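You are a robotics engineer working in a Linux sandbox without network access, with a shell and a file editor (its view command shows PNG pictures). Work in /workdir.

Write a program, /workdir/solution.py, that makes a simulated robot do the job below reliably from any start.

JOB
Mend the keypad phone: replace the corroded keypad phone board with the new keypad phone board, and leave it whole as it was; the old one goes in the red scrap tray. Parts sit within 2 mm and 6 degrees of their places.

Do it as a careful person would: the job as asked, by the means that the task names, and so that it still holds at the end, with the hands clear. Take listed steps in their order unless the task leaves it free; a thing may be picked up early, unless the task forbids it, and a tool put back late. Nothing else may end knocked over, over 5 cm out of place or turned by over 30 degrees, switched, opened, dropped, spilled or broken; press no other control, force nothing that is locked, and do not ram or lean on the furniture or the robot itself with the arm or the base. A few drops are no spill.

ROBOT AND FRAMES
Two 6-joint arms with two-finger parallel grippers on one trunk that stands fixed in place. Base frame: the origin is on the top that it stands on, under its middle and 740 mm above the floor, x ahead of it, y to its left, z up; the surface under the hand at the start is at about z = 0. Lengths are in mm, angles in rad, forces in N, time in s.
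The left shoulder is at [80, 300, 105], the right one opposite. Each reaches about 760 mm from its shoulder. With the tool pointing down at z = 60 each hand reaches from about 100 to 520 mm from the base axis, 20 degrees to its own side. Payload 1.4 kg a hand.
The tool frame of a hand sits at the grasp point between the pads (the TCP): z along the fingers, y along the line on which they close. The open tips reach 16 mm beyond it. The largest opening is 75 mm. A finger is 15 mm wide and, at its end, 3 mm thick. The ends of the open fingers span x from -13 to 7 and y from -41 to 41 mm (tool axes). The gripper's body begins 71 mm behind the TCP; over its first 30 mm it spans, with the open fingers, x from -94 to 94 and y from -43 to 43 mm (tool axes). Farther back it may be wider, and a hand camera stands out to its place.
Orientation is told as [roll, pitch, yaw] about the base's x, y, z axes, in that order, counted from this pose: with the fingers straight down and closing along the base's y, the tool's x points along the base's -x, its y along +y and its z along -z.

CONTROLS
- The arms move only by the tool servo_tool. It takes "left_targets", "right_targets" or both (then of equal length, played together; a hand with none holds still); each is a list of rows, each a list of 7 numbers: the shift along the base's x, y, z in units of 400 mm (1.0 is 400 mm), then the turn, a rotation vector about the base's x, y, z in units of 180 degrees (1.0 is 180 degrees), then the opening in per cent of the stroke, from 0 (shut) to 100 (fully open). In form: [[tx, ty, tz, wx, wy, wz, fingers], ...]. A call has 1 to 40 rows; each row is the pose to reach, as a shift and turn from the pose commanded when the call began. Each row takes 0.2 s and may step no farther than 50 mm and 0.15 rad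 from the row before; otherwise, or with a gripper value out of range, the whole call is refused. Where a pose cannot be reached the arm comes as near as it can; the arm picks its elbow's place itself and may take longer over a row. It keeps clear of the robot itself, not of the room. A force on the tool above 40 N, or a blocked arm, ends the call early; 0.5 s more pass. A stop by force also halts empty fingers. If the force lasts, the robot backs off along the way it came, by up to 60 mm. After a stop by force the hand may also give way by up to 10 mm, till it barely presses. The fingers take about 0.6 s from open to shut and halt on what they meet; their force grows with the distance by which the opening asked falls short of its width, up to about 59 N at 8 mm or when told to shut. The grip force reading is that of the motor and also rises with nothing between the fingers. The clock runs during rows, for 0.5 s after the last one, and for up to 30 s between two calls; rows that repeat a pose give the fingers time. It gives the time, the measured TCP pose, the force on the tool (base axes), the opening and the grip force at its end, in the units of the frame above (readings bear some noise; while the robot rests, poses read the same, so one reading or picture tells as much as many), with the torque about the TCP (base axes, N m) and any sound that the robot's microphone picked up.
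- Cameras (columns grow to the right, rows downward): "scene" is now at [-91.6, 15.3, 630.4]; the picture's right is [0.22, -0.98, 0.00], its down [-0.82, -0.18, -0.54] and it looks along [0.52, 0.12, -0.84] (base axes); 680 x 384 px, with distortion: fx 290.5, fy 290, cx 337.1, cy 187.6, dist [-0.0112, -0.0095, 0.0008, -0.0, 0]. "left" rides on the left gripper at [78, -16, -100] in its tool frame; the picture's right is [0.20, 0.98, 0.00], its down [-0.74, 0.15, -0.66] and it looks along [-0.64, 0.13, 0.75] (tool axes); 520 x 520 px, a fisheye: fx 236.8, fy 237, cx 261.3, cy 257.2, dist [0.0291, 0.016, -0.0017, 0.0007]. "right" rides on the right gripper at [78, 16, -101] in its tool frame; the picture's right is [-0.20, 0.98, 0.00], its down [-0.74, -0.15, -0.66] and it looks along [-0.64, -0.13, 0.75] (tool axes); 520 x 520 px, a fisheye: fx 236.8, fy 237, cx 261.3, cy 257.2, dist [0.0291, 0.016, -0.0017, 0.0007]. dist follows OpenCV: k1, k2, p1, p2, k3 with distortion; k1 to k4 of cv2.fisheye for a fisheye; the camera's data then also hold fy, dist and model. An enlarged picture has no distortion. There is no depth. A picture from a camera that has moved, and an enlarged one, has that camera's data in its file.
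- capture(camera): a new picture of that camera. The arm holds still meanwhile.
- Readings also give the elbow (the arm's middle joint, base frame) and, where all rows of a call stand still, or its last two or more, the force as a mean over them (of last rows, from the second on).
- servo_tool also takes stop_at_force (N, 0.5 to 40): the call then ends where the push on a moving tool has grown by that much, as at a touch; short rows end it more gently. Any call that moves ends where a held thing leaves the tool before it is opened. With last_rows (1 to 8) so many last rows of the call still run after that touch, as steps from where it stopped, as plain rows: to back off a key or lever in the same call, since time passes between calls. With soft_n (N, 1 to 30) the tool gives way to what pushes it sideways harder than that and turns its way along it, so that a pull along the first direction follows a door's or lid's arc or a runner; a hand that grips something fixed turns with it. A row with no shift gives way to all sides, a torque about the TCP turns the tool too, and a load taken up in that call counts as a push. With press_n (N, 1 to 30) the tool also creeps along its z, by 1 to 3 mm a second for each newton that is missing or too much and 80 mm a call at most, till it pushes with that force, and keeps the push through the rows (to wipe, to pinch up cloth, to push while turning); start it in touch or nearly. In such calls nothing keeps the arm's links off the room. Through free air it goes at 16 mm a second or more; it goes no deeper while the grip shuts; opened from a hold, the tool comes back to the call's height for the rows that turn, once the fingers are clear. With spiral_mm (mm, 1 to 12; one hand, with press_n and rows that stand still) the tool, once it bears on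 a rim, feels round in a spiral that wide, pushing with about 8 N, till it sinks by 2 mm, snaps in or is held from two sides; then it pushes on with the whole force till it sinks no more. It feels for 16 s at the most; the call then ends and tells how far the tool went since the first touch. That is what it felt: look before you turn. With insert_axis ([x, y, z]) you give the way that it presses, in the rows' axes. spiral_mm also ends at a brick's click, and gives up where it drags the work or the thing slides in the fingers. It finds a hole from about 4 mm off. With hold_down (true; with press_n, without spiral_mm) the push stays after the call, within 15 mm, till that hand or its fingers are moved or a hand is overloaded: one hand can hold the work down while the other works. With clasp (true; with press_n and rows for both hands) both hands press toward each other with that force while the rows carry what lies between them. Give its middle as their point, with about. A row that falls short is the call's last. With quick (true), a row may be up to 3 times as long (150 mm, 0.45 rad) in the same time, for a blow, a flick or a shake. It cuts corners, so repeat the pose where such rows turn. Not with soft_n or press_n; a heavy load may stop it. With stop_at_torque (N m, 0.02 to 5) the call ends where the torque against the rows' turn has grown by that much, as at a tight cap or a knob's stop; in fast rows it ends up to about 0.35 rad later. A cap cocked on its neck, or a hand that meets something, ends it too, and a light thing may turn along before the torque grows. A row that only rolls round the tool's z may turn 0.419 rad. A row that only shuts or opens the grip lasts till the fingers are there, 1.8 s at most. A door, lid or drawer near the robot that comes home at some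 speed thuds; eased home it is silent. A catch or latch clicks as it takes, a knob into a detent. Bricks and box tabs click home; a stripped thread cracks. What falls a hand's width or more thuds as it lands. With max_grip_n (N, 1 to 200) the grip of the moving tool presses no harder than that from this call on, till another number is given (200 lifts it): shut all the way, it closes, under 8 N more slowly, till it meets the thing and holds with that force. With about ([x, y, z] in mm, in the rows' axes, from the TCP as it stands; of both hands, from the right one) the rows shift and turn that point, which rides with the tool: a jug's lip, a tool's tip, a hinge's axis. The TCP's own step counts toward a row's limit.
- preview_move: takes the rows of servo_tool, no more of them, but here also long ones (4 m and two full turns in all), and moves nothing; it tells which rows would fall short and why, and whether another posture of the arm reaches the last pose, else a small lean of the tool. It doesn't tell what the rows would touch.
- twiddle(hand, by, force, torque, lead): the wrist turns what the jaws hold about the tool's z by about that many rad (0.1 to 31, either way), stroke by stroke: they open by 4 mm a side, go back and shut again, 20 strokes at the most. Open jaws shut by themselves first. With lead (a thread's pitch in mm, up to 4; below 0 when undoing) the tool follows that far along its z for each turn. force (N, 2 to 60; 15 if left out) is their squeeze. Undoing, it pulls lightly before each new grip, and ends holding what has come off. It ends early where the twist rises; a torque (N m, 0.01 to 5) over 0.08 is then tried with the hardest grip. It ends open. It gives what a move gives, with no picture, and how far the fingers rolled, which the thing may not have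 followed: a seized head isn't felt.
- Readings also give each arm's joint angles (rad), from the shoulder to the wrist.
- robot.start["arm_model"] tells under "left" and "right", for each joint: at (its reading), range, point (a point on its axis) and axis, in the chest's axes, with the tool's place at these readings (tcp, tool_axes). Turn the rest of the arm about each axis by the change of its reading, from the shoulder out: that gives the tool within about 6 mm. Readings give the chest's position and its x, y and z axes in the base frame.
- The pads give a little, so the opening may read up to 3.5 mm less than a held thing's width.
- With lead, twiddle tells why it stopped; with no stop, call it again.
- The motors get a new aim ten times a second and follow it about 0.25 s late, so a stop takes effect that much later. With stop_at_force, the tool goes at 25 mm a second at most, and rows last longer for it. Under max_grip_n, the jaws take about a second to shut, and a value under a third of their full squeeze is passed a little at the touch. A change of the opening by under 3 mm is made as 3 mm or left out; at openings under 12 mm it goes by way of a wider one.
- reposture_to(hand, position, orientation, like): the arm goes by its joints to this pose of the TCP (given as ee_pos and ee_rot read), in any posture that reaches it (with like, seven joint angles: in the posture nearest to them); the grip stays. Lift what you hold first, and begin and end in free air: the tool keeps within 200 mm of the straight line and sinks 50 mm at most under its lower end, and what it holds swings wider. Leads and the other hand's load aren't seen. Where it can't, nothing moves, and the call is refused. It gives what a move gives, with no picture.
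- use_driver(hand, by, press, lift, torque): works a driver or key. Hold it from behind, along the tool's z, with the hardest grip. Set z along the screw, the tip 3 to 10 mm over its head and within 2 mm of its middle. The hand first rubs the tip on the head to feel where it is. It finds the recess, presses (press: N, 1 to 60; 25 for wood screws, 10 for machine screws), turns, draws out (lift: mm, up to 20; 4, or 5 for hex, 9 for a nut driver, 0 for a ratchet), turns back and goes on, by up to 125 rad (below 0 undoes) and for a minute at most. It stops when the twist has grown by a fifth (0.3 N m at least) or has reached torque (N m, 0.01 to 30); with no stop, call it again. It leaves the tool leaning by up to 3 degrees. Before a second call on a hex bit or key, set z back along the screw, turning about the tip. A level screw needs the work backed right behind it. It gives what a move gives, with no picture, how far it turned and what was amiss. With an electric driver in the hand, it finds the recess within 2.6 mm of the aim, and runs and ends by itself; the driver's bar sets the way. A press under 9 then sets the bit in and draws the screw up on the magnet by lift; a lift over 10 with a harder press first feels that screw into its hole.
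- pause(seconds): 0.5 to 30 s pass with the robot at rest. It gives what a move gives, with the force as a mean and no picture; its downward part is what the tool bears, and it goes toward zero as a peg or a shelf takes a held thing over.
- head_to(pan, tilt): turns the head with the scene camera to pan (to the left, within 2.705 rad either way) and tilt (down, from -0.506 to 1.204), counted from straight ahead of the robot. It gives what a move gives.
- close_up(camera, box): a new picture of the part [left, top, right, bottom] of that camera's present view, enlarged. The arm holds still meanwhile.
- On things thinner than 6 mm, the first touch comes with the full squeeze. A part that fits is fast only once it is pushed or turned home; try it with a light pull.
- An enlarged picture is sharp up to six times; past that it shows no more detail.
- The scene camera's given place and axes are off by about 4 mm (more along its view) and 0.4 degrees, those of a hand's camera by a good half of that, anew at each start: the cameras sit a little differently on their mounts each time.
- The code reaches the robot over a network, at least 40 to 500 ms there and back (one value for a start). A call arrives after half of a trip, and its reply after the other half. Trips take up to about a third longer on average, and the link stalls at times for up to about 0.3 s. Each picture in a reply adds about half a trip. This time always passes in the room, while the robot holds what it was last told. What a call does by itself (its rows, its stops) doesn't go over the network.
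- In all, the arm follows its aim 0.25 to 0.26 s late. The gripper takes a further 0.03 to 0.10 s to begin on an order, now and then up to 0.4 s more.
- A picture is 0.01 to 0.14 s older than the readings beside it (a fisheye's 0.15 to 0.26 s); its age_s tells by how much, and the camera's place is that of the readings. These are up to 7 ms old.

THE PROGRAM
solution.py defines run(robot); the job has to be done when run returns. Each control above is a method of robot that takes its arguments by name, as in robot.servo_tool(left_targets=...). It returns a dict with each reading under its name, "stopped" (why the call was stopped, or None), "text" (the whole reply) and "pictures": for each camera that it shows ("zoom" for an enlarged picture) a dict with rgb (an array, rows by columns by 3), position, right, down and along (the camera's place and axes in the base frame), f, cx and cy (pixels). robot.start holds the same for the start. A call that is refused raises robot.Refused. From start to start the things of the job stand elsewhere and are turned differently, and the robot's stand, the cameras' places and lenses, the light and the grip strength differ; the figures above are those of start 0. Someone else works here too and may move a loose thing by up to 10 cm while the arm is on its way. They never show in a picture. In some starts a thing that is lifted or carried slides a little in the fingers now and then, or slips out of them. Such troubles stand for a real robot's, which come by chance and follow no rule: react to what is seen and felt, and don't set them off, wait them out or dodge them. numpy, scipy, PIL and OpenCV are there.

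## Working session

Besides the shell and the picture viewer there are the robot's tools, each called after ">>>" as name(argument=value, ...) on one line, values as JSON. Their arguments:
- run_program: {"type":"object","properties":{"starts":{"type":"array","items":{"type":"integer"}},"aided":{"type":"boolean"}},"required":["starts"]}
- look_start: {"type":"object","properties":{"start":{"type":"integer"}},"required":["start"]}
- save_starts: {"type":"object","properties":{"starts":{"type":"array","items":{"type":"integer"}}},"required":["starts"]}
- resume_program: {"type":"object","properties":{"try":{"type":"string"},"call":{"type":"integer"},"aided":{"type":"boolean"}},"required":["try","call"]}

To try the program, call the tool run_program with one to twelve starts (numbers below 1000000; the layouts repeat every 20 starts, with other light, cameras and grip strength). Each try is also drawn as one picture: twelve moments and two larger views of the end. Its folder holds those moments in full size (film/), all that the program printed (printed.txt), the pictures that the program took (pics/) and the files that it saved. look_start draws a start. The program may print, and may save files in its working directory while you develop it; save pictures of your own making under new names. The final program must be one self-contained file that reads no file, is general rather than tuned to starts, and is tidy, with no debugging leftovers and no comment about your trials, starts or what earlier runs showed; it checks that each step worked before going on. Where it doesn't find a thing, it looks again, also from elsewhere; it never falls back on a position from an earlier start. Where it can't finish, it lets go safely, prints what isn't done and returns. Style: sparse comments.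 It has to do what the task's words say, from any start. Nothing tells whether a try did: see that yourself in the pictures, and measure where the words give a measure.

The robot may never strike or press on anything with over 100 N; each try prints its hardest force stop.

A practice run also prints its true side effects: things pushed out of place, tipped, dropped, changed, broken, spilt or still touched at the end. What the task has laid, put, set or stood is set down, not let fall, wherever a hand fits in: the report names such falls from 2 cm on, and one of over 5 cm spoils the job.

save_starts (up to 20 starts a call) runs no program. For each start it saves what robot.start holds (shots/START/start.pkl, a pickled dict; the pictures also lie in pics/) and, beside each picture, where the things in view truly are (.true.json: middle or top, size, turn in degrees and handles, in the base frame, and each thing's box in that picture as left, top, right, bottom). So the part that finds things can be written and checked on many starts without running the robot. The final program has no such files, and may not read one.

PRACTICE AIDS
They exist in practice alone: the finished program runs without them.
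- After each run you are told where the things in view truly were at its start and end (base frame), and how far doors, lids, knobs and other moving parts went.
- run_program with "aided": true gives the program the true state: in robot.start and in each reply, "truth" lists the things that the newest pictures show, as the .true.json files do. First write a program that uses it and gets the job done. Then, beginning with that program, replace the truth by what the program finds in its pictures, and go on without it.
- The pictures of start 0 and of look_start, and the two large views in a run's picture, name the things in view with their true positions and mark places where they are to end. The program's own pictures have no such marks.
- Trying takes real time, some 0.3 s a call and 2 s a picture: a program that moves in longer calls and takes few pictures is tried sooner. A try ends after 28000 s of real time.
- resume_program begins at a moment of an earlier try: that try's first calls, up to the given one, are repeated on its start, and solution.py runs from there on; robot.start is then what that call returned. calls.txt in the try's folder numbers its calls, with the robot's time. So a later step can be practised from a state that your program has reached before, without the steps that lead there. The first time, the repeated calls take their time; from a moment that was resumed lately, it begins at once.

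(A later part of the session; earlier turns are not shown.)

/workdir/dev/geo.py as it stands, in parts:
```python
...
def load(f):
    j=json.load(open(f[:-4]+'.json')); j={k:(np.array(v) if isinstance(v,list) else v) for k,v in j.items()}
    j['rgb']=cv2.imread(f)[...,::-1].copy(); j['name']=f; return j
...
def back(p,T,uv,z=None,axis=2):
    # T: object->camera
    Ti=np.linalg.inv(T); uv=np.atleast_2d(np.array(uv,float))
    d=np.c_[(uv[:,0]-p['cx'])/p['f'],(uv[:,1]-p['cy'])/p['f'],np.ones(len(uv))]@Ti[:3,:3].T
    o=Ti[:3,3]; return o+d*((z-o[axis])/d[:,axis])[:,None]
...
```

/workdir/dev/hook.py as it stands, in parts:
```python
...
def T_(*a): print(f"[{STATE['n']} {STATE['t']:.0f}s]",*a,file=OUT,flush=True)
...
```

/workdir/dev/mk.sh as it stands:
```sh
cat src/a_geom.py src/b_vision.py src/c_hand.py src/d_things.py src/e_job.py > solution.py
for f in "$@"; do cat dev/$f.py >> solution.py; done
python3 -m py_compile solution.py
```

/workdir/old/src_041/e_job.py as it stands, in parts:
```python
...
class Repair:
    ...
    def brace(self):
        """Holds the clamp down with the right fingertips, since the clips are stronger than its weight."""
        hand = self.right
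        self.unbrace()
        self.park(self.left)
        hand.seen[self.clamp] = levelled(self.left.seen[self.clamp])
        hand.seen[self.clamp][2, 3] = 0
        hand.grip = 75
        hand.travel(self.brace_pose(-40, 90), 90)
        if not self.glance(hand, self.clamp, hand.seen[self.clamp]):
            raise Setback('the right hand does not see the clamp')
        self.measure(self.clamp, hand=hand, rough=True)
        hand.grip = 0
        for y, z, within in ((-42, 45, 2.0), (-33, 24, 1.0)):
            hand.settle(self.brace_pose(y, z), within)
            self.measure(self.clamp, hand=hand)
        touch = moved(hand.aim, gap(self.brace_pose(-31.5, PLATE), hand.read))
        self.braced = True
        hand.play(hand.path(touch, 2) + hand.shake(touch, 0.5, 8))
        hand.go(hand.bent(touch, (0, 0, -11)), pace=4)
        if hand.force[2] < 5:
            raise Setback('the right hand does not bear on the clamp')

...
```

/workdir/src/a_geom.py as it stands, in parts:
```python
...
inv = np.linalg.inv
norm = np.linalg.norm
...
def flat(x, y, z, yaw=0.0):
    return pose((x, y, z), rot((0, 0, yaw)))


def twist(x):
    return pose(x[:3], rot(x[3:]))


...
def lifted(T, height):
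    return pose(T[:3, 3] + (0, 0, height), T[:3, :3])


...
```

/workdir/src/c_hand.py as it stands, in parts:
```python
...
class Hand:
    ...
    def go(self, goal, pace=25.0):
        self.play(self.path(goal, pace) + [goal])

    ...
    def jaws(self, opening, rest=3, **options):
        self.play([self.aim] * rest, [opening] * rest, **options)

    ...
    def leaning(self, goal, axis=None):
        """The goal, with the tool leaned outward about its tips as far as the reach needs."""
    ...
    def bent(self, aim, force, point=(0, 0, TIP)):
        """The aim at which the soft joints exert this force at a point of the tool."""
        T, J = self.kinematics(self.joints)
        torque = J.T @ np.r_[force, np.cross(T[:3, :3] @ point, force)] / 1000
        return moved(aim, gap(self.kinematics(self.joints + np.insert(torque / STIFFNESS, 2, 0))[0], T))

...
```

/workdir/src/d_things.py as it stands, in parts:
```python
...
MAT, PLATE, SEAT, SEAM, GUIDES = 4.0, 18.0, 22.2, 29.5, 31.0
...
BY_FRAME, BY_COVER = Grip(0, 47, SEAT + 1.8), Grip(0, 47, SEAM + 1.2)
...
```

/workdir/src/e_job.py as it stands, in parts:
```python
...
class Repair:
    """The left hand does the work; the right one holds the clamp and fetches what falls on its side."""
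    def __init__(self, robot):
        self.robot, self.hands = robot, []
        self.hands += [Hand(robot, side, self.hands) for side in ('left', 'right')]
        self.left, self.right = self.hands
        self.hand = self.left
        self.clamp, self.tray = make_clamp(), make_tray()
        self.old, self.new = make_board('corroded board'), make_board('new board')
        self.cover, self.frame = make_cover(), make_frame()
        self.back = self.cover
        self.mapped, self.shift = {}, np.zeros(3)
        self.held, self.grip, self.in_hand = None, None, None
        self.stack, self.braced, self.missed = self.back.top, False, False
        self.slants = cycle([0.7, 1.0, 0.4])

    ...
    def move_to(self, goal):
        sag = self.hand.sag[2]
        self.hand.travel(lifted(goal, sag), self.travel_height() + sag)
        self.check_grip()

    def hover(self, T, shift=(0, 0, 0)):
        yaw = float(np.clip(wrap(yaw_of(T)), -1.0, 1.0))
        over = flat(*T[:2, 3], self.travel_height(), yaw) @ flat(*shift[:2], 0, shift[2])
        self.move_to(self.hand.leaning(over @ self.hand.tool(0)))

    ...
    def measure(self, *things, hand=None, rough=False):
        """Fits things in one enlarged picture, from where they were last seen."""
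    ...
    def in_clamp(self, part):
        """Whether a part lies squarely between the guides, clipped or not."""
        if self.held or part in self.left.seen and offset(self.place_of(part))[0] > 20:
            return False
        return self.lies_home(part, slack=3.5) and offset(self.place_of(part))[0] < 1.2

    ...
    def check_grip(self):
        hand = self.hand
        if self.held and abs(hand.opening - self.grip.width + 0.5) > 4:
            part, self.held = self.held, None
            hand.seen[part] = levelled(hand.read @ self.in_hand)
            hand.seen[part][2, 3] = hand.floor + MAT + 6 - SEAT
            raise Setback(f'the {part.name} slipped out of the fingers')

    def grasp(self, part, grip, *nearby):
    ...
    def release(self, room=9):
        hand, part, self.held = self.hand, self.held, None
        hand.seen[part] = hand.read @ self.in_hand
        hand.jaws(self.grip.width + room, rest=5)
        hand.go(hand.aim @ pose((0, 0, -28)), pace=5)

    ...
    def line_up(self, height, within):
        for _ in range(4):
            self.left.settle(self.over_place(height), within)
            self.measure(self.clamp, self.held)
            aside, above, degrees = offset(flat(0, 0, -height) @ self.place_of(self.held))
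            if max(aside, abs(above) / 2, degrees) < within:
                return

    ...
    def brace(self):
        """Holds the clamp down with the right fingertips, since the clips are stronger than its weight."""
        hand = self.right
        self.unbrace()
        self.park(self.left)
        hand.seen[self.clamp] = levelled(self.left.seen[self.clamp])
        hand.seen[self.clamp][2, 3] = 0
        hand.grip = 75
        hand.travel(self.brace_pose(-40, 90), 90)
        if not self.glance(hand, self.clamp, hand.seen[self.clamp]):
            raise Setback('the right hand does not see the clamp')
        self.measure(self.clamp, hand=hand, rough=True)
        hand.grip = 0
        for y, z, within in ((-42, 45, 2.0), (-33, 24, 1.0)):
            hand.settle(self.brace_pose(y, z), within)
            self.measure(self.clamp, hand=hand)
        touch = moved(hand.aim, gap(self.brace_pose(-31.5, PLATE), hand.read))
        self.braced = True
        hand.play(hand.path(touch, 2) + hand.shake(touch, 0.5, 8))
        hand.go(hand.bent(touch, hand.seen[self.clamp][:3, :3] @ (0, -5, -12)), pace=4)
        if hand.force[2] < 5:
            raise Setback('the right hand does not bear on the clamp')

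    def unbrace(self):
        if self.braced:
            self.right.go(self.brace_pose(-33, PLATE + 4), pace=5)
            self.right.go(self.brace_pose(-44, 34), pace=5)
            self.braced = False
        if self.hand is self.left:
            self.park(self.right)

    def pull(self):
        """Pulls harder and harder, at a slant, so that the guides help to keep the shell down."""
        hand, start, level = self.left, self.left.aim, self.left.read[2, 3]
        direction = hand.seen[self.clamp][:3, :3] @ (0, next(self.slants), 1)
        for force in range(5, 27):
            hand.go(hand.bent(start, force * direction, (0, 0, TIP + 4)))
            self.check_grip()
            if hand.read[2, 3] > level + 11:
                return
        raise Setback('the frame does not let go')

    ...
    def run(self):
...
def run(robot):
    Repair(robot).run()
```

```bash
cd /workdir; python3 - <<'E'
def sub(f,a,b):
    s=open(f).read(); assert s.count(a)==1,(f,a); open(f,'w').write(s.replace(a,b))
J='src/e_job.py'
sub(J,"hand.go(hand.bent(touch, hand.seen[self.clamp][:3, :3] @ (0, -5, -12)), pace=4)","hand.go(hand.bent(touch, (0, 0, -11)), pace=4)")
sub(J,"cycle([0.7, 1.0, 0.4])","cycle([1.0, 1.25, 0.75])")
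sub(J,"for force in range(5, 27):","for force in range(4, 25):")
import json,glob
for s in range(20):
    d=json.load(open(sorted(glob.glob(f'shots/{s}/pics/*scene*.true.json'))[0])); print(s,d['things'][0]['centre'],d['things'][0]['yaw'],end='; ')
E
cat > dev/x10.py <<'E'

# fault injection: the cover is loosened first, then the back is let go at a chosen place
class X(Repair):
    def drop(self,tag):
        if tag not in self.plan or not self.held: return
        x,y,a,roll,z=self.plan.pop(tag); L=self.left
        T_('DROP',tag); print('DROP',tag,end='; ')
        self.move_to(L.leaning(L.seen[self.clamp]@flat(x,y,z+SEAT,a)@twist([0,0,0,roll,0,0])@flat(0,0,-SEAT)@inv(self.in_hand)))
        L.jaws(self.grip.width+16,rest=4); L.go(lifted(L.aim,20)); L.jaws(0,rest=6)
        self.check_grip()
    def board_shows(self): self.drop('open'); return Repair.board_shows(self)
    def free_spot(self): self.drop('aside'); return Repair.free_spot(self)
    def carry_to_clamp(self): self.drop('close' if self.back is self.cover else self.held.name); return Repair.carry_to_clamp(self)
    def scrap_old_board(self): pass
    def fit_new_board(self): pass
    def prepare(self):
        Repair.prepare(self); L=self.left
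        self.in_clamp(self.cover); self.brace(); self.hover(L.seen[self.clamp]); self.measure(self.clamp,self.cover)
        self.grasp(self.cover,BY_COVER,self.clamp); start=L.aim
        for f in range(10,26,2):
            L.go(L.bent(start,(0,0,f)))
            if L.clips: break
        L.go(lifted(start,14)); self.measure(self.clamp,self.cover); print('loosened',L.clips,end='; ')
        self.line_up(4,1.0); L.go(lifted(L.aim,-3),pace=1); self.release(); self.unbrace(); print(L.clips)
PLANS={10:dict(open=(0,26,0,0,27)),11:dict(aside=(10,85,.2,.35,35),cover=(5,-20,.1,0,20)),12:dict(close=(12,-14,.15,.15,27)),13:dict(close=(4,1,.02,0,20),frame=(-10,70,-.2,0,27))}
CENTRES=@@
def _run(robot):
    c=[x for x in robot.start['truth'] if x['name']=='phone clamp'][0]['centre']
    r=X(robot); r.plan=PLANS[min(PLANS,key=lambda k:norm(np.subtract(CENTRES[k],c)))]; r.run(); print(r.left.clips, r.back.name)
E
python3 - <<'E'
import json,glob
C={s:json.load(open(sorted(glob.glob(f'/workdir/shots/{s}/pics/*scene*.true.json'))[0]))['things'][0]['centre'] for s in range(20)}
f='/workdir/dev/x10.py'; s=open(f).read(); open(f,'w').write(s.replace('@@',str(C)))
E
sh dev/mk.sh hook x10
```

```text
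0 [302.0, 92.0, 18.0] -109.0; 1 [315.0, 36.0, 18.0] -67.0; 2 [387.0, 91.0, 18.0] -115.0; 3 [409.0, 55.0, 18.0] -70.0; 4 [331.0, 88.0, 18.0] -55.0; 5 [365.0, 175.0, 18.0] -79.0; 6 [393.0, 69.0, 18.0] -109.0; 7 [367.0, 154.0, 18.0] -132.0; 8 [323.0, 82.0, 18.0] -108.0; 9 [336.0, 150.0, 18.0] -70.0; 10 [352.0, 86.0, 18.0] -79.0; 11 [346.0, 30.0, 18.0] -83.0; 12 [402.0, 68.0, 18.0] -128.0; 13 [320.0, 111.0, 18.0] -109.0; 14 [395.0, 73.0, 18.0] -100.0; 15 [363.0, 74.0, 18.0] -37.0; 16 [322.0, 44.0, 18.0] -129.0; 17 [300.0, 185.0, 18.0] -95.0; 18 [313.0, 98.0, 18.0] -127.0; 19 [330.0, 59.0, 18.0] -124.0; 
```

>>> run_program(starts=[410,411,412,413], aided=true)

```text
start 410: the program ran to its end; ended at 659 s after 264 calls; force stops 0; side effects: none; picture: runs/045_start410/film.png
truly, at the start (base frame, mm): phone clamp middle [352.0, 86.0, 18.0], turned -79.0 degrees; new keypad phone board middle [325.0, 341.0, 15.0], turned -89.0 degrees; blue front shell middle [352.0, 86.0, 22.0], turned -79.0 degrees; black middle frame middle [352.0, 86.0, 26.0], turned -79.0 degrees; blue battery cover middle [352.0, 86.0, 31.0], turned -79.0 degrees; red scrap tray inside top [333.0, -98.0, 8.0], turned -89.0 degrees; water damage lesson board middle [348.0, 172.0, 7.0], turned -89.0 degrees; red scrap tray middle [333.0, -98.0, 14.0], turned -89.0 degrees; leaflet middle [635.0, 200.0, 133.0], turned -90.0 degrees
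truly, at the end (base frame, mm): phone clamp middle [352.0, 86.0, 18.0], turned -79.0 degrees; new keypad phone board middle [325.0, 342.0, 15.0], turned -89.0 degrees; keypad phone battery middle [334.0, 83.0, 29.0], turned -79.0 degrees; blue front shell middle [352.0, 86.0, 22.0], turned -79.0 degrees; black middle frame middle [352.0, 86.0, 26.0], turned -80.0 degrees; blue battery cover middle [352.0, 86.0, 31.0], turned -79.0 degrees; red scrap tray inside top [333.0, -98.0, 8.0], turned -89.0 degrees; water damage lesson board middle [348.0, 172.0, 7.0], turned -89.0 degrees; red scrap tray middle [333.0, -98.0, 14.0], turned -89.0 degrees; leaflet middle [635.0, 200.0, 133.0], turned -90.0 degrees
loosened ['pop']; ['pop']
11DROP open; the cover slipped out of the fingers; trying again
the fingers find no room beside the frame; trying again
F The phone is mended.
['pop', 'pop', 'snap', 'snap'] frame

start 411: the program ran to its end; ended at 563 s after 269 calls; force stops 0; side effects: none; picture: runs/045_start411/film.png
truly, at the start (base frame, mm): phone clamp middle [346.0, 30.0, 18.0], turned -83.0 degrees; new keypad phone board middle [338.0, 276.0, 15.0], turned -90.0 degrees; blue front shell middle [346.0, 30.0, 22.0], turned -83.0 degrees; black middle frame middle [346.0, 30.0, 26.0], turned -83.0 degrees; blue battery cover middle [346.0, 30.0, 31.0], turned -83.0 degrees; red scrap tray inside top [334.0, -164.0, 8.0], turned -90.0 degrees; red scrap tray middle [334.0, -164.0, 14.0], turned -90.0 degrees; water damage lesson board middle [356.0, 105.0, 7.0], turned -90.0 degrees; leaflet middle [639.0, 98.0, 133.0], turned -91.0 degrees
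truly, at the end (base frame, mm): phone clamp middle [345.0, 31.0, 18.0], turned -82.0 degrees; new keypad phone board middle [338.0, 276.0, 15.0], turned -90.0 degrees; keypad phone battery middle [328.0, 29.0, 29.0], turned -82.0 degrees; blue front shell middle [345.0, 31.0, 22.0], turned -82.0 degrees; black middle frame middle [345.0, 31.0, 26.0], turned -82.0 degrees; blue battery cover middle [345.0, 31.0, 31.0], turned -82.0 degrees; red scrap tray inside top [334.0, -164.0, 8.0], turned -90.0 degrees; red scrap tray middle [334.0, -164.0, 14.0], turned -90.0 degrees; water damage lesson board middle [356.0, 105.0, 7.0], turned -90.0 degrees; leaflet middle [639.0, 98.0, 133.0], turned -91.0 degrees
loosened ['pop']; ['pop']
12F DROP aside; the cover slipped out of the fingers; trying again
DROP cover; the cover slipped out of the fingers; trying again
The phone is mended.
['pop', 'pop', 'snap', 'snap'] frame

start 412: the program ran to its end; ended at 519 s after 254 calls; force stops 0; side effects: none; picture: runs/045_start412/film.png
truly, at the start (base frame, mm): phone clamp middle [402.0, 68.0, 18.0], turned -128.0 degrees; new keypad phone board middle [328.0, 307.0, 15.0], turned -91.0 degrees; blue front shell middle [402.0, 68.0, 22.0], turned -128.0 degrees; black middle frame middle [402.0, 68.0, 26.0], turned -128.0 degrees; blue battery cover middle [402.0, 68.0, 31.0], turned -128.0 degrees; red scrap tray inside top [323.0, -133.0, 8.0], turned -91.0 degrees; water damage lesson board middle [346.0, 137.0, 7.0], turned -91.0 degrees; red scrap tray middle [323.0, -133.0, 14.0], turned -91.0 degrees; leaflet middle [635.0, 144.0, 133.0], turned -91.0 degrees
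truly, at the end (base frame, mm): phone clamp middle [402.0, 68.0, 18.0], turned -128.0 degrees; new keypad phone board middle [328.0, 307.0, 15.0], turned -91.0 degrees; keypad phone battery middle [388.0, 79.0, 29.0], turned -128.0 degrees; blue front shell middle [402.0, 68.0, 22.0], turned -128.0 degrees; black middle frame middle [402.0, 68.0, 26.0], turned -128.0 degrees; blue battery cover middle [402.0, 68.0, 31.0], turned -128.0 degrees; red scrap tray inside top [323.0, -133.0, 8.0], turned -91.0 degrees; water damage lesson board middle [346.0, 137.0, 7.0], turned -91.0 degrees; red scrap tray middle [323.0, -133.0, 14.0], turned -91.0 degrees; leaflet middle [635.0, 144.0, 133.0], turned -91.0 degrees
loosened ['pop']; ['pop']
10F DROP close; the cover slipped out of the fingers; trying again
The phone is mended.
['pop', 'pop', 'snap', 'snap'] frame

start 413: the program ran to its end; ended at 450 s after 217 calls; force stops 0; side effects: none; picture: runs/045_start413/film.png
truly, at the start (base frame, mm): phone clamp middle [320.0, 111.0, 18.0], turned -109.0 degrees; new keypad phone board middle [345.0, 320.0, 15.0], turned -90.0 degrees; blue front shell middle [320.0, 111.0, 22.0], turned -109.0 degrees; black middle frame middle [320.0, 111.0, 26.0], turned -109.0 degrees; blue battery cover middle [320.0, 111.0, 31.0], turned -109.0 degrees; red scrap tray inside top [345.0, -120.0, 8.0], turned -90.0 degrees; water damage lesson board middle [365.0, 150.0, 7.0], turned -90.0 degrees; red scrap tray middle [345.0, -120.0, 14.0], turned -90.0 degrees; leaflet middle [635.0, 150.0, 133.0], turned -90.0 degrees
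truly, at the end (base frame, mm): phone clamp middle [321.0, 112.0, 18.0], turned -109.0 degrees; new keypad phone board middle [345.0, 320.0, 15.0], turned -90.0 degrees; blue front shell middle [321.0, 112.0, 22.0], turned -109.0 degrees; black middle frame middle [321.0, 112.0, 26.0], turned -109.0 degrees; blue battery cover middle [321.0, 112.0, 31.0], turned -109.0 degrees; corroded keypad phone board middle [321.0, 112.0, 24.0], turned -109.0 degrees; red scrap tray inside top [345.0, -120.0, 8.0], turned -90.0 degrees; water damage lesson board middle [365.0, 150.0, 7.0], turned -90.0 degrees; red scrap tray middle [345.0, -120.0, 14.0], turned -90.0 degrees; leaflet middle [635.0, 150.0, 133.0], turned -90.0 degrees
STOP 41 stopped in row 2 (left hand): the held thing left the tool; the commanded pose is now the 
the left arm was cut short (stopped in row 2 (left hand): the held thing left the tool; the commanded pose is now the measured one); trying again
loosened ['pop']; ['pop']
12F DROP close; the cover slipped out of the fingers; trying again
The phone is mended.
['pop', 'pop', 'snap', 'snap'] cover
```

```bash
cd /workdir && sh dev/mk.sh && wc -l solution.py src/* && cat dev/mk.sh && cat src/a_geom.py src/b_vision.py
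```

```text
  1290 solution.py
   144 src/a_geom.py
   174 src/b_vision.py
   202 src/c_hand.py
   108 src/d_things.py
   662 src/e_job.py
  2580 total
cat src/a_geom.py src/b_vision.py src/c_hand.py src/d_things.py src/e_job.py > solution.py
for f in "$@"; do cat dev/$f.py >> solution.py; done
python3 -m py_compile solution.py
import copy
import math
import re
from collections import namedtuple
from contextlib import suppress
from itertools import cycle

import cv2
import numpy as np
from scipy.optimize import least_squares
from scipy.spatial import ConvexHull
from scipy.spatial.transform import Rotation

inv = np.linalg.inv
norm = np.linalg.norm
DOWN = np.diag([-1.0, 1.0, -1.0])


class Trouble(Exception):
    """A step can't be completed."""


class Lost(Trouble):
    """A thing can't be found."""


class Setback(Trouble):
    """A thing has slipped or moved, or a move went wrong; the step can be tried again."""


class Stop(Setback):
    """An arm has met a force or a limit."""


# ---------------------------------------------------------------- geometry

def rot(vector):
    return Rotation.from_rotvec(vector).as_matrix()


def rotvec(matrix):
    return Rotation.from_matrix(matrix[:3, :3]).as_rotvec()


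def pose(position=(0, 0, 0), axes=np.eye(3)):
    T = np.eye(4)
    T[:3, :3], T[:3, 3] = axes, position
    return T


def flat(x, y, z, yaw=0.0):
    return pose((x, y, z), rot((0, 0, yaw)))


def twist(x):
    return pose(x[:3], rot(x[3:]))


def gap(goal, now):
    """Shift and turn, in the common frame, that lead from one pose to another."""
    return np.r_[goal[:3, 3] - now[:3, 3], rotvec(goal[:3, :3] @ now[:3, :3].T)]


def moved(T, step):
    return pose(T[:3, 3] + step[:3], rot(step[3:]) @ T[:3, :3])


def lifted(T, height):
    return pose(T[:3, 3] + (0, 0, height), T[:3, :3])


def apply(T, points):
    return np.asarray(points, float) @ T[:3, :3].T + T[:3, 3]


def yaw_of(T):
    return math.atan2(-T[0, 1], T[1, 1])


def tilt_of(T):
    return math.degrees(math.acos(min(1.0, T[2, 2])))


def wrap(angle):
    return (angle + math.pi) % (2 * math.pi) - math.pi


def box(x0, x1, y0, y1, z0, z1):
    return np.array([(x, y, z) for x in (x0, x1) for y in (y0, y1) for z in (z0, z1)], float)


def rectangle(x0, x1, y0, y1, z, corner=0.0):
    c = corner
    return [((x, y0 + c, z), (x, y1 - c, z)) for x in (x0, x1)] + \
           [((x0 + c, y, z), (x1 - c, y, z)) for y in (y0, y1)]


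def slab(x0, x1, y0, y1, z0, z1, corner=0.0):
    """A thin block's outline: the lower edge of each side that is in view, else the upper."""
    outward = np.array([(-1, 0, 0), (1, 0, 0), (0, -1, 0), (0, 1, 0)])
    return [(*edge, sign * normal) for z, sign in ((z0, 1), (z1, -1))
            for edge, normal in zip(rectangle(x0, x1, y0, y1, z, corner), outward)]


def circle(x, y, z, radius, sides=12):
    p = [(x + radius * math.cos(a), y + radius * math.sin(a), z)
         for a in np.linspace(0, 2 * math.pi, sides + 1)]
    return list(zip(p, p[1:]))


def faces_of(solid):
    return np.unique(np.round(ConvexHull(solid).equations, 6), axis=0)


def hidden(points, eye, solids, skin=0.12):
    """Which points lie behind one of the convex solids (given by their faces)."""
    out = np.zeros(len(points), bool)
    for faces in solids:
        depth = points @ faces[:, :3].T + faces[:, 3] + skin
        slope = (eye - points) @ faces[:, :3].T
        slope[slope == 0] = 1e-12
        t = -depth / slope
        enter = np.where(slope < 0, t, 0).max(1).clip(0, None)
        out |= enter < np.where(slope > 0, t, 1).min(1).clip(None, 1)
    return out


class Shape:
    """Sample points on a thing's edges, and the solids that may hide them."""

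    def __init__(self, edges, solids=(), spacing=1.5):
        samples = []
        for a, b, *facing in edges:
            a, b = np.array(a, float), np.array(b, float)
            n = max(1, int(norm(b - a) / spacing))
            samples += [(a + (b - a) * (k + 1) / (n + 1), (b - a) / norm(b - a),
                         facing[0] if facing else np.zeros(3)) for k in range(n)]
        self.points, self.along, self.facing = map(np.array, zip(*samples))
        self.solids = list(solids)
        self.faces = [faces_of(s) for s in solids]

    def visible(self, eye, others):
        turned_away = ((eye - self.points) * self.facing).sum(1) < 0
        return ~(turned_away | hidden(self.points, eye, self.faces + list(others)))

# ---------------------------------------------------------------- pictures

def tones_of(rgb, seen):
    """How much each pixel has of each colour of the job, with the pale mat taken as grey."""
    high = rgb.max(-1)
    pale = seen & (high - rgb.min(-1) < 0.25 * high) & (high > 50)
    grey = np.median(rgb[pale & (high >= np.median(high[pale]))], axis=0) if pale.any() else 160
    r, g, b = np.moveaxis(rgb / grey, -1, 0)
    high, low = np.maximum.reduce([r, g, b]), np.minimum.reduce([r, g, b])
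    tones = dict(orange=np.minimum(r - g, 2.5 * (g - b)) / (r + 0.08) * 6 - 0.7,
                 gold=np.minimum(g - b, 1.5 * (r - b)) / (g + 0.08) * 5 - 1.0,
                 green=np.minimum(g - r, 3 * (g - b) + 0.03) / (g + 0.08) * 8 - 0.3,
                 blue=(b - np.maximum(r, g)) / (b + 0.08) * 8 - 1.3,
                 red=np.minimum(r - g, r - b - 2 * (g - b)) / (r + 0.08) * 5 - 0.8,
                 black=(0.6 - high) * 5,
                 mat=np.minimum(3.2 - 20 * (high - low) / (high + 0.08), 10 * g - 4.5))
    return {name: (tone.clip(0, 1) * seen).astype(np.float32) for name, tone in tones.items()}


class Shot:
    """A picture with its lens, and a mask of what is known to be in the way."""

    def __init__(self, picture):
        self.rgb = cv2.GaussianBlur(picture['rgb'].astype(np.float32), (0, 0), 0.7)
        self.f = float(picture['f'])
        self.centre = np.array([picture['cx'], picture['cy']], float) - 0.4
        self.fisheye = picture['dist'] if picture.get('model') == 'fisheye' else None
        self.size = np.array(self.rgb.shape[1::-1])
        self.blocked = np.zeros(self.rgb.shape[:2], np.uint8)
        fine = self.rgb[::3, 2:] - self.rgb[::3, :-2]
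        self.grain = max(0.6, float(np.median(norm(fine, axis=2))))

    def project(self, points):
        if self.fisheye is None:
            return self.f * points[..., :2] / np.maximum(points[..., 2:], 1.0) + self.centre
        radius = norm(points[..., :2], axis=-1, keepdims=True) + 1e-9
        angle = np.arctan2(radius, points[..., 2:])
        angle = angle * np.polyval([*self.fisheye[::-1], 1], np.minimum(angle, 1.5) ** 2)
        return self.f * angle * points[..., :2] / radius + self.centre

    def block(self, solid, margin=1.0):
        """Marks what a convex solid, given in the camera's frame, covers."""
        outline = cv2.convexHull(self.project(solid).clip(-5000, 5000).round().astype(np.int32))
        width = max(1, round(2 * margin * self.f / solid[:, 2].mean()))
        cv2.fillConvexPoly(self.blocked, outline, 1)
        cv2.polylines(self.blocked, [outline], True, 1, width)

    def reduced(self, tone):
        """The same view with only one colour left, so that only its outline makes edges."""
        shot = copy.copy(self)
        layer = cv2.GaussianBlur(tones_of(self.rgb, np.ones(self.blocked.shape, bool))[tone], (0, 0), 0.7)
        shot.rgb = np.dstack([60 * layer] * 3)
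        return shot

    def sees(self, uv):
        inside = ((uv > 3) & (uv < self.size - 4)).all(-1)
        cell = uv.clip(0, self.size - 1).astype(int)
        return inside & (self.blocked[cell[..., 1], cell[..., 0]] == 0)

    def colours(self, uv):
        uv = uv.astype(np.float32)
        return cv2.remap(self.rgb, uv[..., 0], uv[..., 1], cv2.INTER_LINEAR,
                         borderMode=cv2.BORDER_REPLICATE)

    def edges_near(self, points, along, reach):
        """For each model point the colour steps along its normal, within reach (mm)."""
        uv = self.project(points)
        tangent = self.project(points + 0.1 * along) - uv
        tangent /= norm(tangent, axis=1, keepdims=True) + 1e-9
        normal = tangent[:, ::-1] * (-1, 1)
        width = max(3.0, reach * self.f / np.median(points[:, 2]))
        s = np.arange(-math.ceil(width) - 1, math.ceil(width) + 1.1, 0.5)
        line = uv[:, None] + s[:, None] * normal[:, None]
        profile = sum(self.colours(line + k * tangent[:, None]) for k in (-2, -1, 0, 1, 2)) / 5
        step = norm(profile[:, 3:] - profile[:, :-3], axis=2)
        before, here, after = step[:, :-2], step[:, 1:-1], step[:, 2:]
        offset = s[2:-3] + 0.25 + 0.25 * (before - after) / np.minimum(before - 2 * here + after, -1e-6)
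        peak = (here > before) & (here >= after) & (here > 1.5 * self.grain + 1.0)
        strength = peak * here / (here + 4 * self.grain + 4) * (here / (step.max(1)[:, None] + 1e-6)) ** 0.7
        best = np.argsort(-strength, axis=1)[:, :5]
        return uv, normal, np.take_along_axis(offset, best, 1), np.take_along_axis(strength, best, 1)


# A pose in the camera's frame, and the share and number of edge points that confirm it.
Fit = namedtuple('Fit', 'T share count')


def fit_shape(shot, shape, T, reach, slack=(10, 10, 10, 0.2, 0.2, 0.2), others=()):
    """Refines a shape's pose on the picture's edges; slack is its freedom in its own axes."""
    start, slack = T, np.array(slack, float)
    for width in (reach, reach / 2, 0.6) if reach > 1.5 else (reach, 0.6):
        seen = shape.visible(inv(T)[:3, 3], others) & shot.sees(shot.project(apply(T, shape.points)))
        if seen.sum() < 20:
            return Fit(T, 0.0, 0)
        points = shape.points[seen]
        uv, normal, offset, strength = shot.edges_near(
            apply(T, points), shape.along[seen] @ T[:3, :3].T, width)
        for sigma in np.geomspace(0.7 * width, max(0.12, 0.15 * width), 7):
            q = apply(T, points)
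            scale = shot.f / q[:, 2:]
            miss = (((shot.project(q) - uv) * normal).sum(1)[:, None] - offset) / scale
            blur = np.maximum(sigma, 0.7 / scale)
            score = strength * np.exp(-0.5 * (miss / blur) ** 2)
            pick = np.arange(len(q)), score.argmax(1)
            miss, score = miss[pick], score[pick]
            pull = np.c_[normal, -(normal * q[:, :2]).sum(1) / q[:, 2]] @ T[:3, :3]
            J = np.c_[pull, np.cross(points, pull)]
            weighted = J.T * score / (score + 0.15) / blur[:, 0] ** 2
            away = inv(start) @ T
            gradient = weighted @ miss + np.r_[away[:3, 3], rotvec(away)] / slack ** 2
            T = T @ twist(-np.linalg.solve(weighted @ J + np.diag(slack ** -2), gradient))
    good = (score > 0.05) & (abs(miss) < np.maximum(0.25, 1.0 / scale[:, 0]))
    return Fit(T, good.mean(), int(good.sum()))


def search_shape(shot, shape, T, doubt, tries=40, enough=0.9, **options):
    """Fits from many starts, scattered by doubt (sideways, depth, tilt, turn), and keeps the best."""
    random, centre = np.random.default_rng(0), T
    best = fit_shape(shot, shape, T, 0.6, **options)
    middle = pose(shape.points.mean(0))
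    ray = apply(T, middle[:3, 3]) / norm(apply(T, middle[:3, 3]))
    for k in range(tries):
        x = random.normal(size=6) * np.repeat(doubt, (2, 1, 2, 1)) * min(1.0, k / 4)
        start = pose(ray * x[2]) @ centre @ middle @ twist(x * (1, 1, 0, 1, 1, 1)) @ inv(middle)
        fit = fit_shape(shot, shape, start, 3.0 if k % 3 else 1.6, **options)
        fit = fit_shape(shot, shape, fit.T, 1.2, **options)
        if fit.count > best.count:
            best = fit
        if k >= 7 and best.share >= enough:
            break
        centre = best.T if k % 2 else T
    return best


class TopView:
    """A picture redrawn as a map of one level plane, sorted into the colours of the job."""
    CELL = 2.0

    def __init__(self, shot, camera, middle, half, level):
        self.corner = np.subtract(middle, half)
        x, y = np.meshgrid(*(c + np.arange(4 * h // self.CELL) * self.CELL / 2 - self.CELL / 4
                             for c, h in zip(self.corner, half)))
        uv = shot.project(apply(inv(camera), np.stack([x, y, np.full_like(x, level)], -1)))
        self.tones = {name: cv2.resize(tone, None, fx=0.5, fy=0.5, interpolation=cv2.INTER_AREA)
                      for name, tone in tones_of(shot.colours(uv), shot.sees(uv)).items()}

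    def stamp(self, rectangles, yaw, radius):
        """A kernel that averages over the rectangles, turned by yaw."""
        n = math.ceil(radius / self.CELL)
        x, y = np.meshgrid(*[np.arange(-n, n + 1) * self.CELL] * 2)
        u, v = x * math.cos(yaw) + y * math.sin(yaw), y * math.cos(yaw) - x * math.sin(yaw)
        kernel = sum((np.minimum(u - x0, x1 - u) / self.CELL + 0.5).clip(0, 1) *
                     (np.minimum(v - y0, y1 - v) / self.CELL + 0.5).clip(0, 1)
                     for x0, x1, y0, y1 in rectangles)
        return (kernel / kernel.sum()).astype(np.float32)

    def score(self, pattern, yaw, radius):
        kernels = {}
        for tone, weight, rectangles in pattern:
            kernels[tone] = kernels.get(tone, 0) + weight * self.stamp(rectangles, yaw, radius)
        return sum(cv2.filter2D(self.tones[tone], -1, kernel, borderType=cv2.BORDER_REPLICATE)
                   for tone, kernel in kernels.items())

    def matches(self, pattern, yaws, radius, count=3):
        """The best separate places of a colour pattern, as (score, x, y, yaw)."""
        scores = np.array([self.score(pattern, yaw, radius) for yaw in yaws])
        best, found = scores.max(0), []
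        for _ in range(count):
            _, score, _, cell = cv2.minMaxLoc(best)
            found.append((score, *(self.corner + self.CELL * np.array(cell)),
                          yaws[scores[:, cell[1], cell[0]].argmax()]))
            cv2.circle(best, cell, round(40 / self.CELL), -1, -1)
        return found
```

```bash
cd /workdir && cat src/c_hand.py src/d_things.py
```

```text
# ---------------------------------------------------------------- the arm

TIP = 16.0
STIFFNESS = np.array([80, 80, 80, 10, 10, 10.0])
EVEN = np.array([1, 1, 1, 80, 80, 80])


def camera_pose(picture):
    u, _, vt = np.linalg.svd(np.c_[picture['right'], picture['down'], picture['along']])
    return pose(picture['position'], u @ vt)


def finger_outline(opening):
    edges = []
    for side in (-1, 1):
        for a, b in (((4.5, 0, 14.34), (-4.5, 0, 14.34)), ((-6.83, 0, 12.84), (-18.08, 0, 0.34)),
                     ((5.46, 3.01, 12.84), (5.65, 5.09, 0.34)), ((5.46, 0.2, 14.34), (5.46, 2.2, 14.34))):
            edges.append([(x, side * (opening / 2 - 0.22 + y), z) for x, y, z in (a, b)])
    return Shape(edges, spacing=0.5)


def finger_solids(opening):
    corners = np.array([(x, y, 14.4) for x in (5.5, -5.5) for y in (-0.2, 2.8)] +
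                       [(x, y, -40) for x in (8, -55) for y in (-0.2, 20)])
    return [(corners + (0, opening / 2, 0)) * (1, side, 1) for side in (-1, 1)]


class Hand:
    """One arm: read is where its motors say the tool is, aim is where it was last sent."""

    def __init__(self, robot, side, pair):
        self.robot, self.side, self.pair = robot, side, pair
        self.seen, self.clips = {}, []
        self.note(robot.start)
        self.aim, self.grip, self.adrift = self.read.copy(), 75.0, False
        self.sag, self.lean, self.parked = np.zeros(6), 0.0, True
        self.floor, self.slope = 0.0, np.eye(3)
        self.model = robot.start['arm_model'][side]
        picture = robot.start['pictures'][side]
        self.mount = inv(self.read) @ camera_pose(picture)
        self.lens = (np.array([[picture['f'], 0, picture['cx']], [0, picture['fy'], picture['cy']], [0, 0, 1]]),
                     np.array(picture['dist'], float))

    def note(self, reply):
        def value(name):
            return reply.get(f'{self.side}_{name}')
        self.read = pose(value('ee_pos'), Rotation.from_euler('xyz', value('ee_rot')).as_matrix() @ DOWN)
        self.opening, self.joints = value('opening'), np.array(value('joint angles'))
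        self.force = np.array(value('wrist_force'))
        self.clips += re.findall('pop|snap', str(reply.get('heard')))

    def play(self, poses, grips=None, **options):
        grips = grips or [self.grip] * len(poses)
        for first in range(0, len(poses), 40):
            part = list(zip(poses, grips))[first:first + 40]
            rows = [[*map(float, gap(T, self.aim) / np.repeat([400, math.pi], 3)),
                     float(np.clip(grip / 0.75, 0, 100))] for T, grip in part]
            reply = self.robot.servo_tool(**{self.side + '_targets': rows}, **options)
            self.aim, self.grip, self.parked = *part[-1], False
            for hand in self.pair:
                hand.note(reply)
            if reply.get('stopped') or 'out of reach' in reply['text']:
                for hand in self.pair:
                    hand.lose_aim()
                raise Stop(f'the {self.side} arm was cut short ({reply.get("stopped") or "out of reach"})')

    def lose_aim(self):
        """After a stop the aim can only be guessed, until the hand is in free air again."""
        self.aim, self.adrift = self.bent(self.read, -self.force), True

    def path(self, goal, pace=25.0, start=None):
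        start = self.aim if start is None else start
        step = gap(goal, start)
        n = max(1, math.ceil(norm(step[:3]) / pace), math.ceil(norm(step[3:]) / 0.1))
        return [moved(start, step * (k + 1) / n) for k in range(n)]

    def go(self, goal, pace=25.0):
        self.play(self.path(goal, pace) + [goal])

    def at_least(self, T, level):
        rise = level - apply(T, (0, 0, TIP))[2]
        return self.leaning(lifted(T, rise)) if rise > 1 else T

    def travel(self, goal, level):
        """Goes to the goal with the fingertips no lower than level on the way."""
        if self.adrift:
            self.go(self.at_least(self.aim, level), pace=6)
            self.aim, self.sag, self.adrift = self.read, np.zeros(6), False
        up, over = (self.at_least(T, level) for T in (self.aim, goal))
        self.play(self.path(up, 12) + self.path(over, start=up) + self.path(goal, 12, over) + [goal])
        for _ in range(3):
            if max(abs(gap(goal, self.read)) * EVEN) < 15:
                return
            self.play([goal] * 4)
        self.lose_aim()
        raise Setback(f'the {self.side} hand has not arrived')

    def jaws(self, opening, rest=3, **options):
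        self.play([self.aim] * rest, [opening] * rest, **options)

    def kinematics(self, joints):
        """The tool's pose (but for a fixed offset) and the Jacobian at these joint angles."""
        T, hinges = pose((0, 0, 105)), []
        for axis, point, at, now in zip(*(self.model[k] for k in ('axis', 'point', 'at')), joints):
            if norm(axis) > 0:
                axis = np.array(axis) / norm(axis)
                hinges.append((T[:3, :3] @ axis, apply(T, point)))
                R = rot(axis * (now - at))
                T = T @ pose(point - R @ point, R)
        T = T @ pose(self.model['tcp'], np.transpose(self.model['tool_axes']))
        return T, np.array([np.r_[np.cross(axis, T[:3, 3] - point), axis] for axis, point in hinges]).T

    def reaches(self, goal, margin=0.04):
        joints = self.joints.copy()
        for _ in range(25):
            T, J = self.kinematics(joints)
            miss = gap(goal, T)
            if max(abs(miss) * EVEN) < 0.2:
                low, high = np.transpose(self.model['range'])
                return np.minimum(joints - low, high - joints)[high > low].min() > margin
            step = np.linalg.lstsq(J, miss, rcond=None)[0]
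            joints += np.insert(step * min(1, 0.3 / abs(step).max()), 2, 0)
        return False

    def tool(self, z):
        """The tool over a part's middle, with its fingertips at height z."""
        return pose((0, 0, z), rot((0, -self.lean, 0)) @ DOWN) @ pose((0, 0, -TIP))

    def lean_to_reach(self, *places):
        """Takes the least lean, about the line on which the fingers close, that reaches these places."""
        for self.lean in np.radians([0, 4, 8, 12, 16, 20]):
            if all(self.reaches(T @ self.tool(80), margin=0.12) for T in places):
                return

    def leaning(self, goal, axis=None):
        """The goal, with the tool leaned outward about its tips as far as the reach needs."""
        tips = apply(goal, (0, 0, TIP))
        across = np.cross(tips - self.model['point'][0], (0, 0, 1))
        across /= norm(across)
        axis = across if axis is None else axis * np.sign(axis @ across)
        spare = pose(4 * np.cross((0, 0, 1), across) + (0, 0, 4))
        for angle in np.radians(np.arange(0, 66, 2)):
            T = pose(tips, rot(axis * angle) @ goal[:3, :3]) @ pose((0, 0, -TIP))
            if self.reaches(spare @ T):
                return T
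        return goal

    def bent(self, aim, force, point=(0, 0, TIP)):
        """The aim at which the soft joints exert this force at a point of the tool."""
        T, J = self.kinematics(self.joints)
        torque = J.T @ np.r_[force, np.cross(T[:3, :3] @ point, force)] / 1000
        return moved(aim, gap(self.kinematics(self.joints + np.insert(torque / STIFFNESS, 2, 0))[0], T))

    def shake(self, goal, size=1.0, n=14):
        """A fading swing of all joints, which takes the friction out of where they stop."""
        swing = self.kinematics(self.joints)[1] @ np.array([7, 8, 8, 10, 10, 10]) * 1e-3 * size
        return [moved(goal, swing * (1 - k / n) * (-1) ** k) for k in range(n)] + [goal]

    def settle(self, goal, within=0.5, tries=5):
        """Brings the reading to the goal, making up for sag and friction."""
        sag = self.sag
        for k in range(tries):
            aim = moved(goal, sag)
            self.play(self.path(aim)[:-1] + self.shake(aim))
            miss = gap(goal, self.read)
            sag = ((sag + miss * (0.9 if k == 0 else 0.5)) * EVEN).clip(-12, 12) / EVEN
            if max(abs(miss) * EVEN) < within:
                self.sag = sag
                return

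    def in_camera(self, T):
        return inv(self.read @ self.mount) @ T

    def shoot(self, points):
        """An enlarged picture of these points, given in the camera's frame."""
        if points[:, 2].min() < 20:
            raise Setback(f'the {self.side} camera is not over the work')
        uv = points[:, :2] / points[:, 2:]
        middle, half = (uv.max(0) + uv.min(0)) / 2, np.ptp(uv, axis=0).max() / 2

        def excess(b):
            c = cv2.fisheye.undistortPoints(np.array([[b[:2], b[2:], b[[0, 3]], b[[2, 1]]]]), *self.lens)[0]
            return np.r_[c.min(0) - middle + half, c.max(0) - middle - half]

        at = cv2.fisheye.distortPoints(middle[None, None], *self.lens)[0, 0]
        window = least_squares(excess, np.r_[at - 10, at + 10]).x.clip(0, 519)
        shot = Shot(self.robot.close_up(camera=self.side, box=window.tolist())['pictures']['zoom'])
        for finger in finger_solids(self.opening):
            shot.block(apply(inv(self.mount), finger))
        return shot

    def calibrate(self):
        """Finds the camera's true place on the gripper from the open fingers' outline."""
        shot = self.shoot(apply(inv(self.mount), box(-12, 12, -48, 48, -4, 18)))
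        shot.blocked[:] = 0
        fit = search_shape(shot, finger_outline(self.opening), inv(self.mount), (2.5, 3, 0, 0),
                           tries=80, enough=0.93, slack=(5, 5, 5, 0.002, 0.002, 0.002))
        if fit.share > 0.85:
            self.mount = inv(fit.T)
        return fit.share > 0.85


# ---------------------------------------------------------------- the things
# Phone parts are described as they sit in the clamp: x runs from the label to the lens,
# and z counts from the table, with the mat's top at MAT.

MAT, PLATE, SEAT, SEAM, GUIDES = 4.0, 18.0, 22.2, 29.5, 31.0


class Thing:
    """Edges and colour pattern of a thing, and the box that it fills."""

    def __init__(self, name, shape, pattern, size, bottom, top, outline=None):
        self.name, self.shape, self.pattern, self.outline = name, shape, pattern, outline
        self.half, self.bottom, self.top = np.array(size) / 2, bottom, top

    def body(self, margin=0.0):
        x, y = self.half + margin
        return box(-x, x, -y, y, self.bottom, self.top)

    def locate(self, shot, T, rough, others):
        """The best fit about a pose in the camera's frame; rough also tries a part end for end."""
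        shot = shot.reduced(self.outline) if self.outline else shot
        best = search_shape(shot, self.shape, T, (1.2, 2, 0.02, 0.015), 25, others=others)

        def rival(start, doubt, tries):
            fit = search_shape(shot, self.shape, start, doubt, tries, others=others)
            return fit if fit.count > 1.03 * best.count else best

        if best.share < (0.9 if rough else 0.85):
            best = rival(T, (4, 8, 0.06, 0.06), 150 if rough or best.share < 0.75 else 40)
        if rough and isinstance(self, Part):
            best = rival(best.T @ flat(0, 0, 0, math.pi), (2, 4, 0.04, 0.03), 50)
        return best


# Where along a part the fingers close, on what width, and with their tips at what height.
Grip = namedtuple('Grip', 'x width z')
BY_FRAME, BY_COVER = Grip(0, 47, SEAT + 1.8), Grip(0, 47, SEAM + 1.2)
BY_EDGES, BY_SHIELD = Grip(0, 43, SEAT - 1.6), Grip(29, 26, 23.2)
FRAME_GRIPS = [BY_FRAME, BY_FRAME._replace(z=SEAT + 3.1)]


class Part(Thing):
    """A thing that is picked up; after a miss or a slip it is taken by the next of its grips."""

    def __init__(self, name, shape, pattern, size, top, force, grips):
        super().__init__(name, shape, pattern, size, SEAT, top)
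        self.force, self.grips = force, cycle(grips)


def ring(x, y, rim=8):
    return [(-x - rim, -x, -y, y), (x, x + rim, -y, y),
            (-x - rim, x + rim, -y - rim, -y), (-x - rim, x + rim, y, y + rim)]


def patch(tone, x, y):
    """A rectangle of one colour that ends at its border."""
    return [(tone, 1, [(-x, x, -y, y)]), (tone, -1, ring(x, y))]


def make_clamp():
    edges = rectangle(-75, 75, -50, 50, 17.83, 8) + rectangle(-71.53, -66.52, -30.03, 30.03, PLATE)
    solids, tops = [box(-74, 74, -49, 49, MAT, 17.9)], []
    profile = [(7.03, PLATE), (7.03, GUIDES), (2.47, GUIDES), (0, 28), (0, PLATE)]
    for mirror in ((1, 1, 1), (1, -1, 1), (-1, 1, 1), (-1, -1, 1)):
        end = np.array([[(54.33 + d, y, z) for d, z in profile] for y in (10.78, 30.84)]) * mirror
        side = np.array([[(x, 23.8 + d, z) for d, z in profile] for x in (41.3, 54.36)]) * mirror
        for a, b in (end, side):
            edges += [(a[i], b[i]) for i in range(3)] + [(a[i - 1], a[i]) for i in range(4)]
            edges.append((b[1], b[2]))
            solids.append(np.r_[a, b])
            low, high = solids[-1].min(0), solids[-1].max(0)
            tops.append((low[0], high[0], low[1], high[1]))
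        edges += [(end[1, 0], end[1, 1]), (end[1, 0], end[1, 4])]
    pattern = [('orange', 1.5, tops), ('orange', -1.5, [(-75, 75, -50, 50)])]
    return Thing('phone clamp', Shape(edges, solids), pattern, (150, 100), MAT, 28.0)


def make_board(name):
    strip = (-46, -40, -12.7, 12.7)
    edges = slab(-50, 50, -21.5, 21.5, SEAT, 23.4, 2.5) + rectangle(*strip, 23.4)
    edges += slab(-23.2, -9.2, -8, 8, 23.4, 24.4, 1) + slab(18, 40, -13, 13, 23.4, 25.6, 1)
    pattern = patch('green', 50, 21.5) + [('gold', 0.3, [strip])]
    return Part(name, Shape(edges), pattern, (100, 43), 23.4, 25, [BY_EDGES, BY_SHIELD, BY_SHIELD])


def make_cover():
    """The cover, which at first stands for the whole back: frame, battery and cover."""
    edges = rectangle(-54, 54, -23.5, 23.5, 32.97, 4) + circle(42, 0, 33.1, 4.46)
    edges += [((x, -7, 33.2), (x, 7, 33.2)) for x in (17.75, 28.03)]
    return Part('cover', Shape(edges), patch('blue', 54, 23.5), (108, 47), 33.0, 55, FRAME_GRIPS)


def make_frame():
    battery, disc = (-43, 7.1, -17.07, 17.07), (17, 27, -5, 5)
    ends = [(-54, -43, -17, 17), (7, 14, -17, 17), (31, 54, -17, 17)]
    sides = [(-54, 54, -23.5, -17), (-54, 54, 17, 23.5)]
    edges = slab(-54, 54, -23.5, 23.5, SEAT, SEAM, 4) + rectangle(*battery, 31.25, 2) + circle(22, 0, 30, 8.2)
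    pattern = [('black', 0.14, [area]) for area in ends + sides]
    pattern += [('black', -0.42, [battery]), ('black', -0.21, [disc]), ('black', -0.21, ring(58, 28)),
                ('mat', 0.21, [battery]), ('mat', -0.21, sides)]
    return Part('frame', Shape(edges), pattern, (108, 47), 31.25, 55, FRAME_GRIPS)


def make_tray():
    shape = Shape(slab(-70, 70, -45, 45, 21, 23.3, 9), spacing=2.0)
    return Thing('scrap tray', shape, patch('red', 70, 45), (140, 90), MAT, 24.0, outline='red')
```

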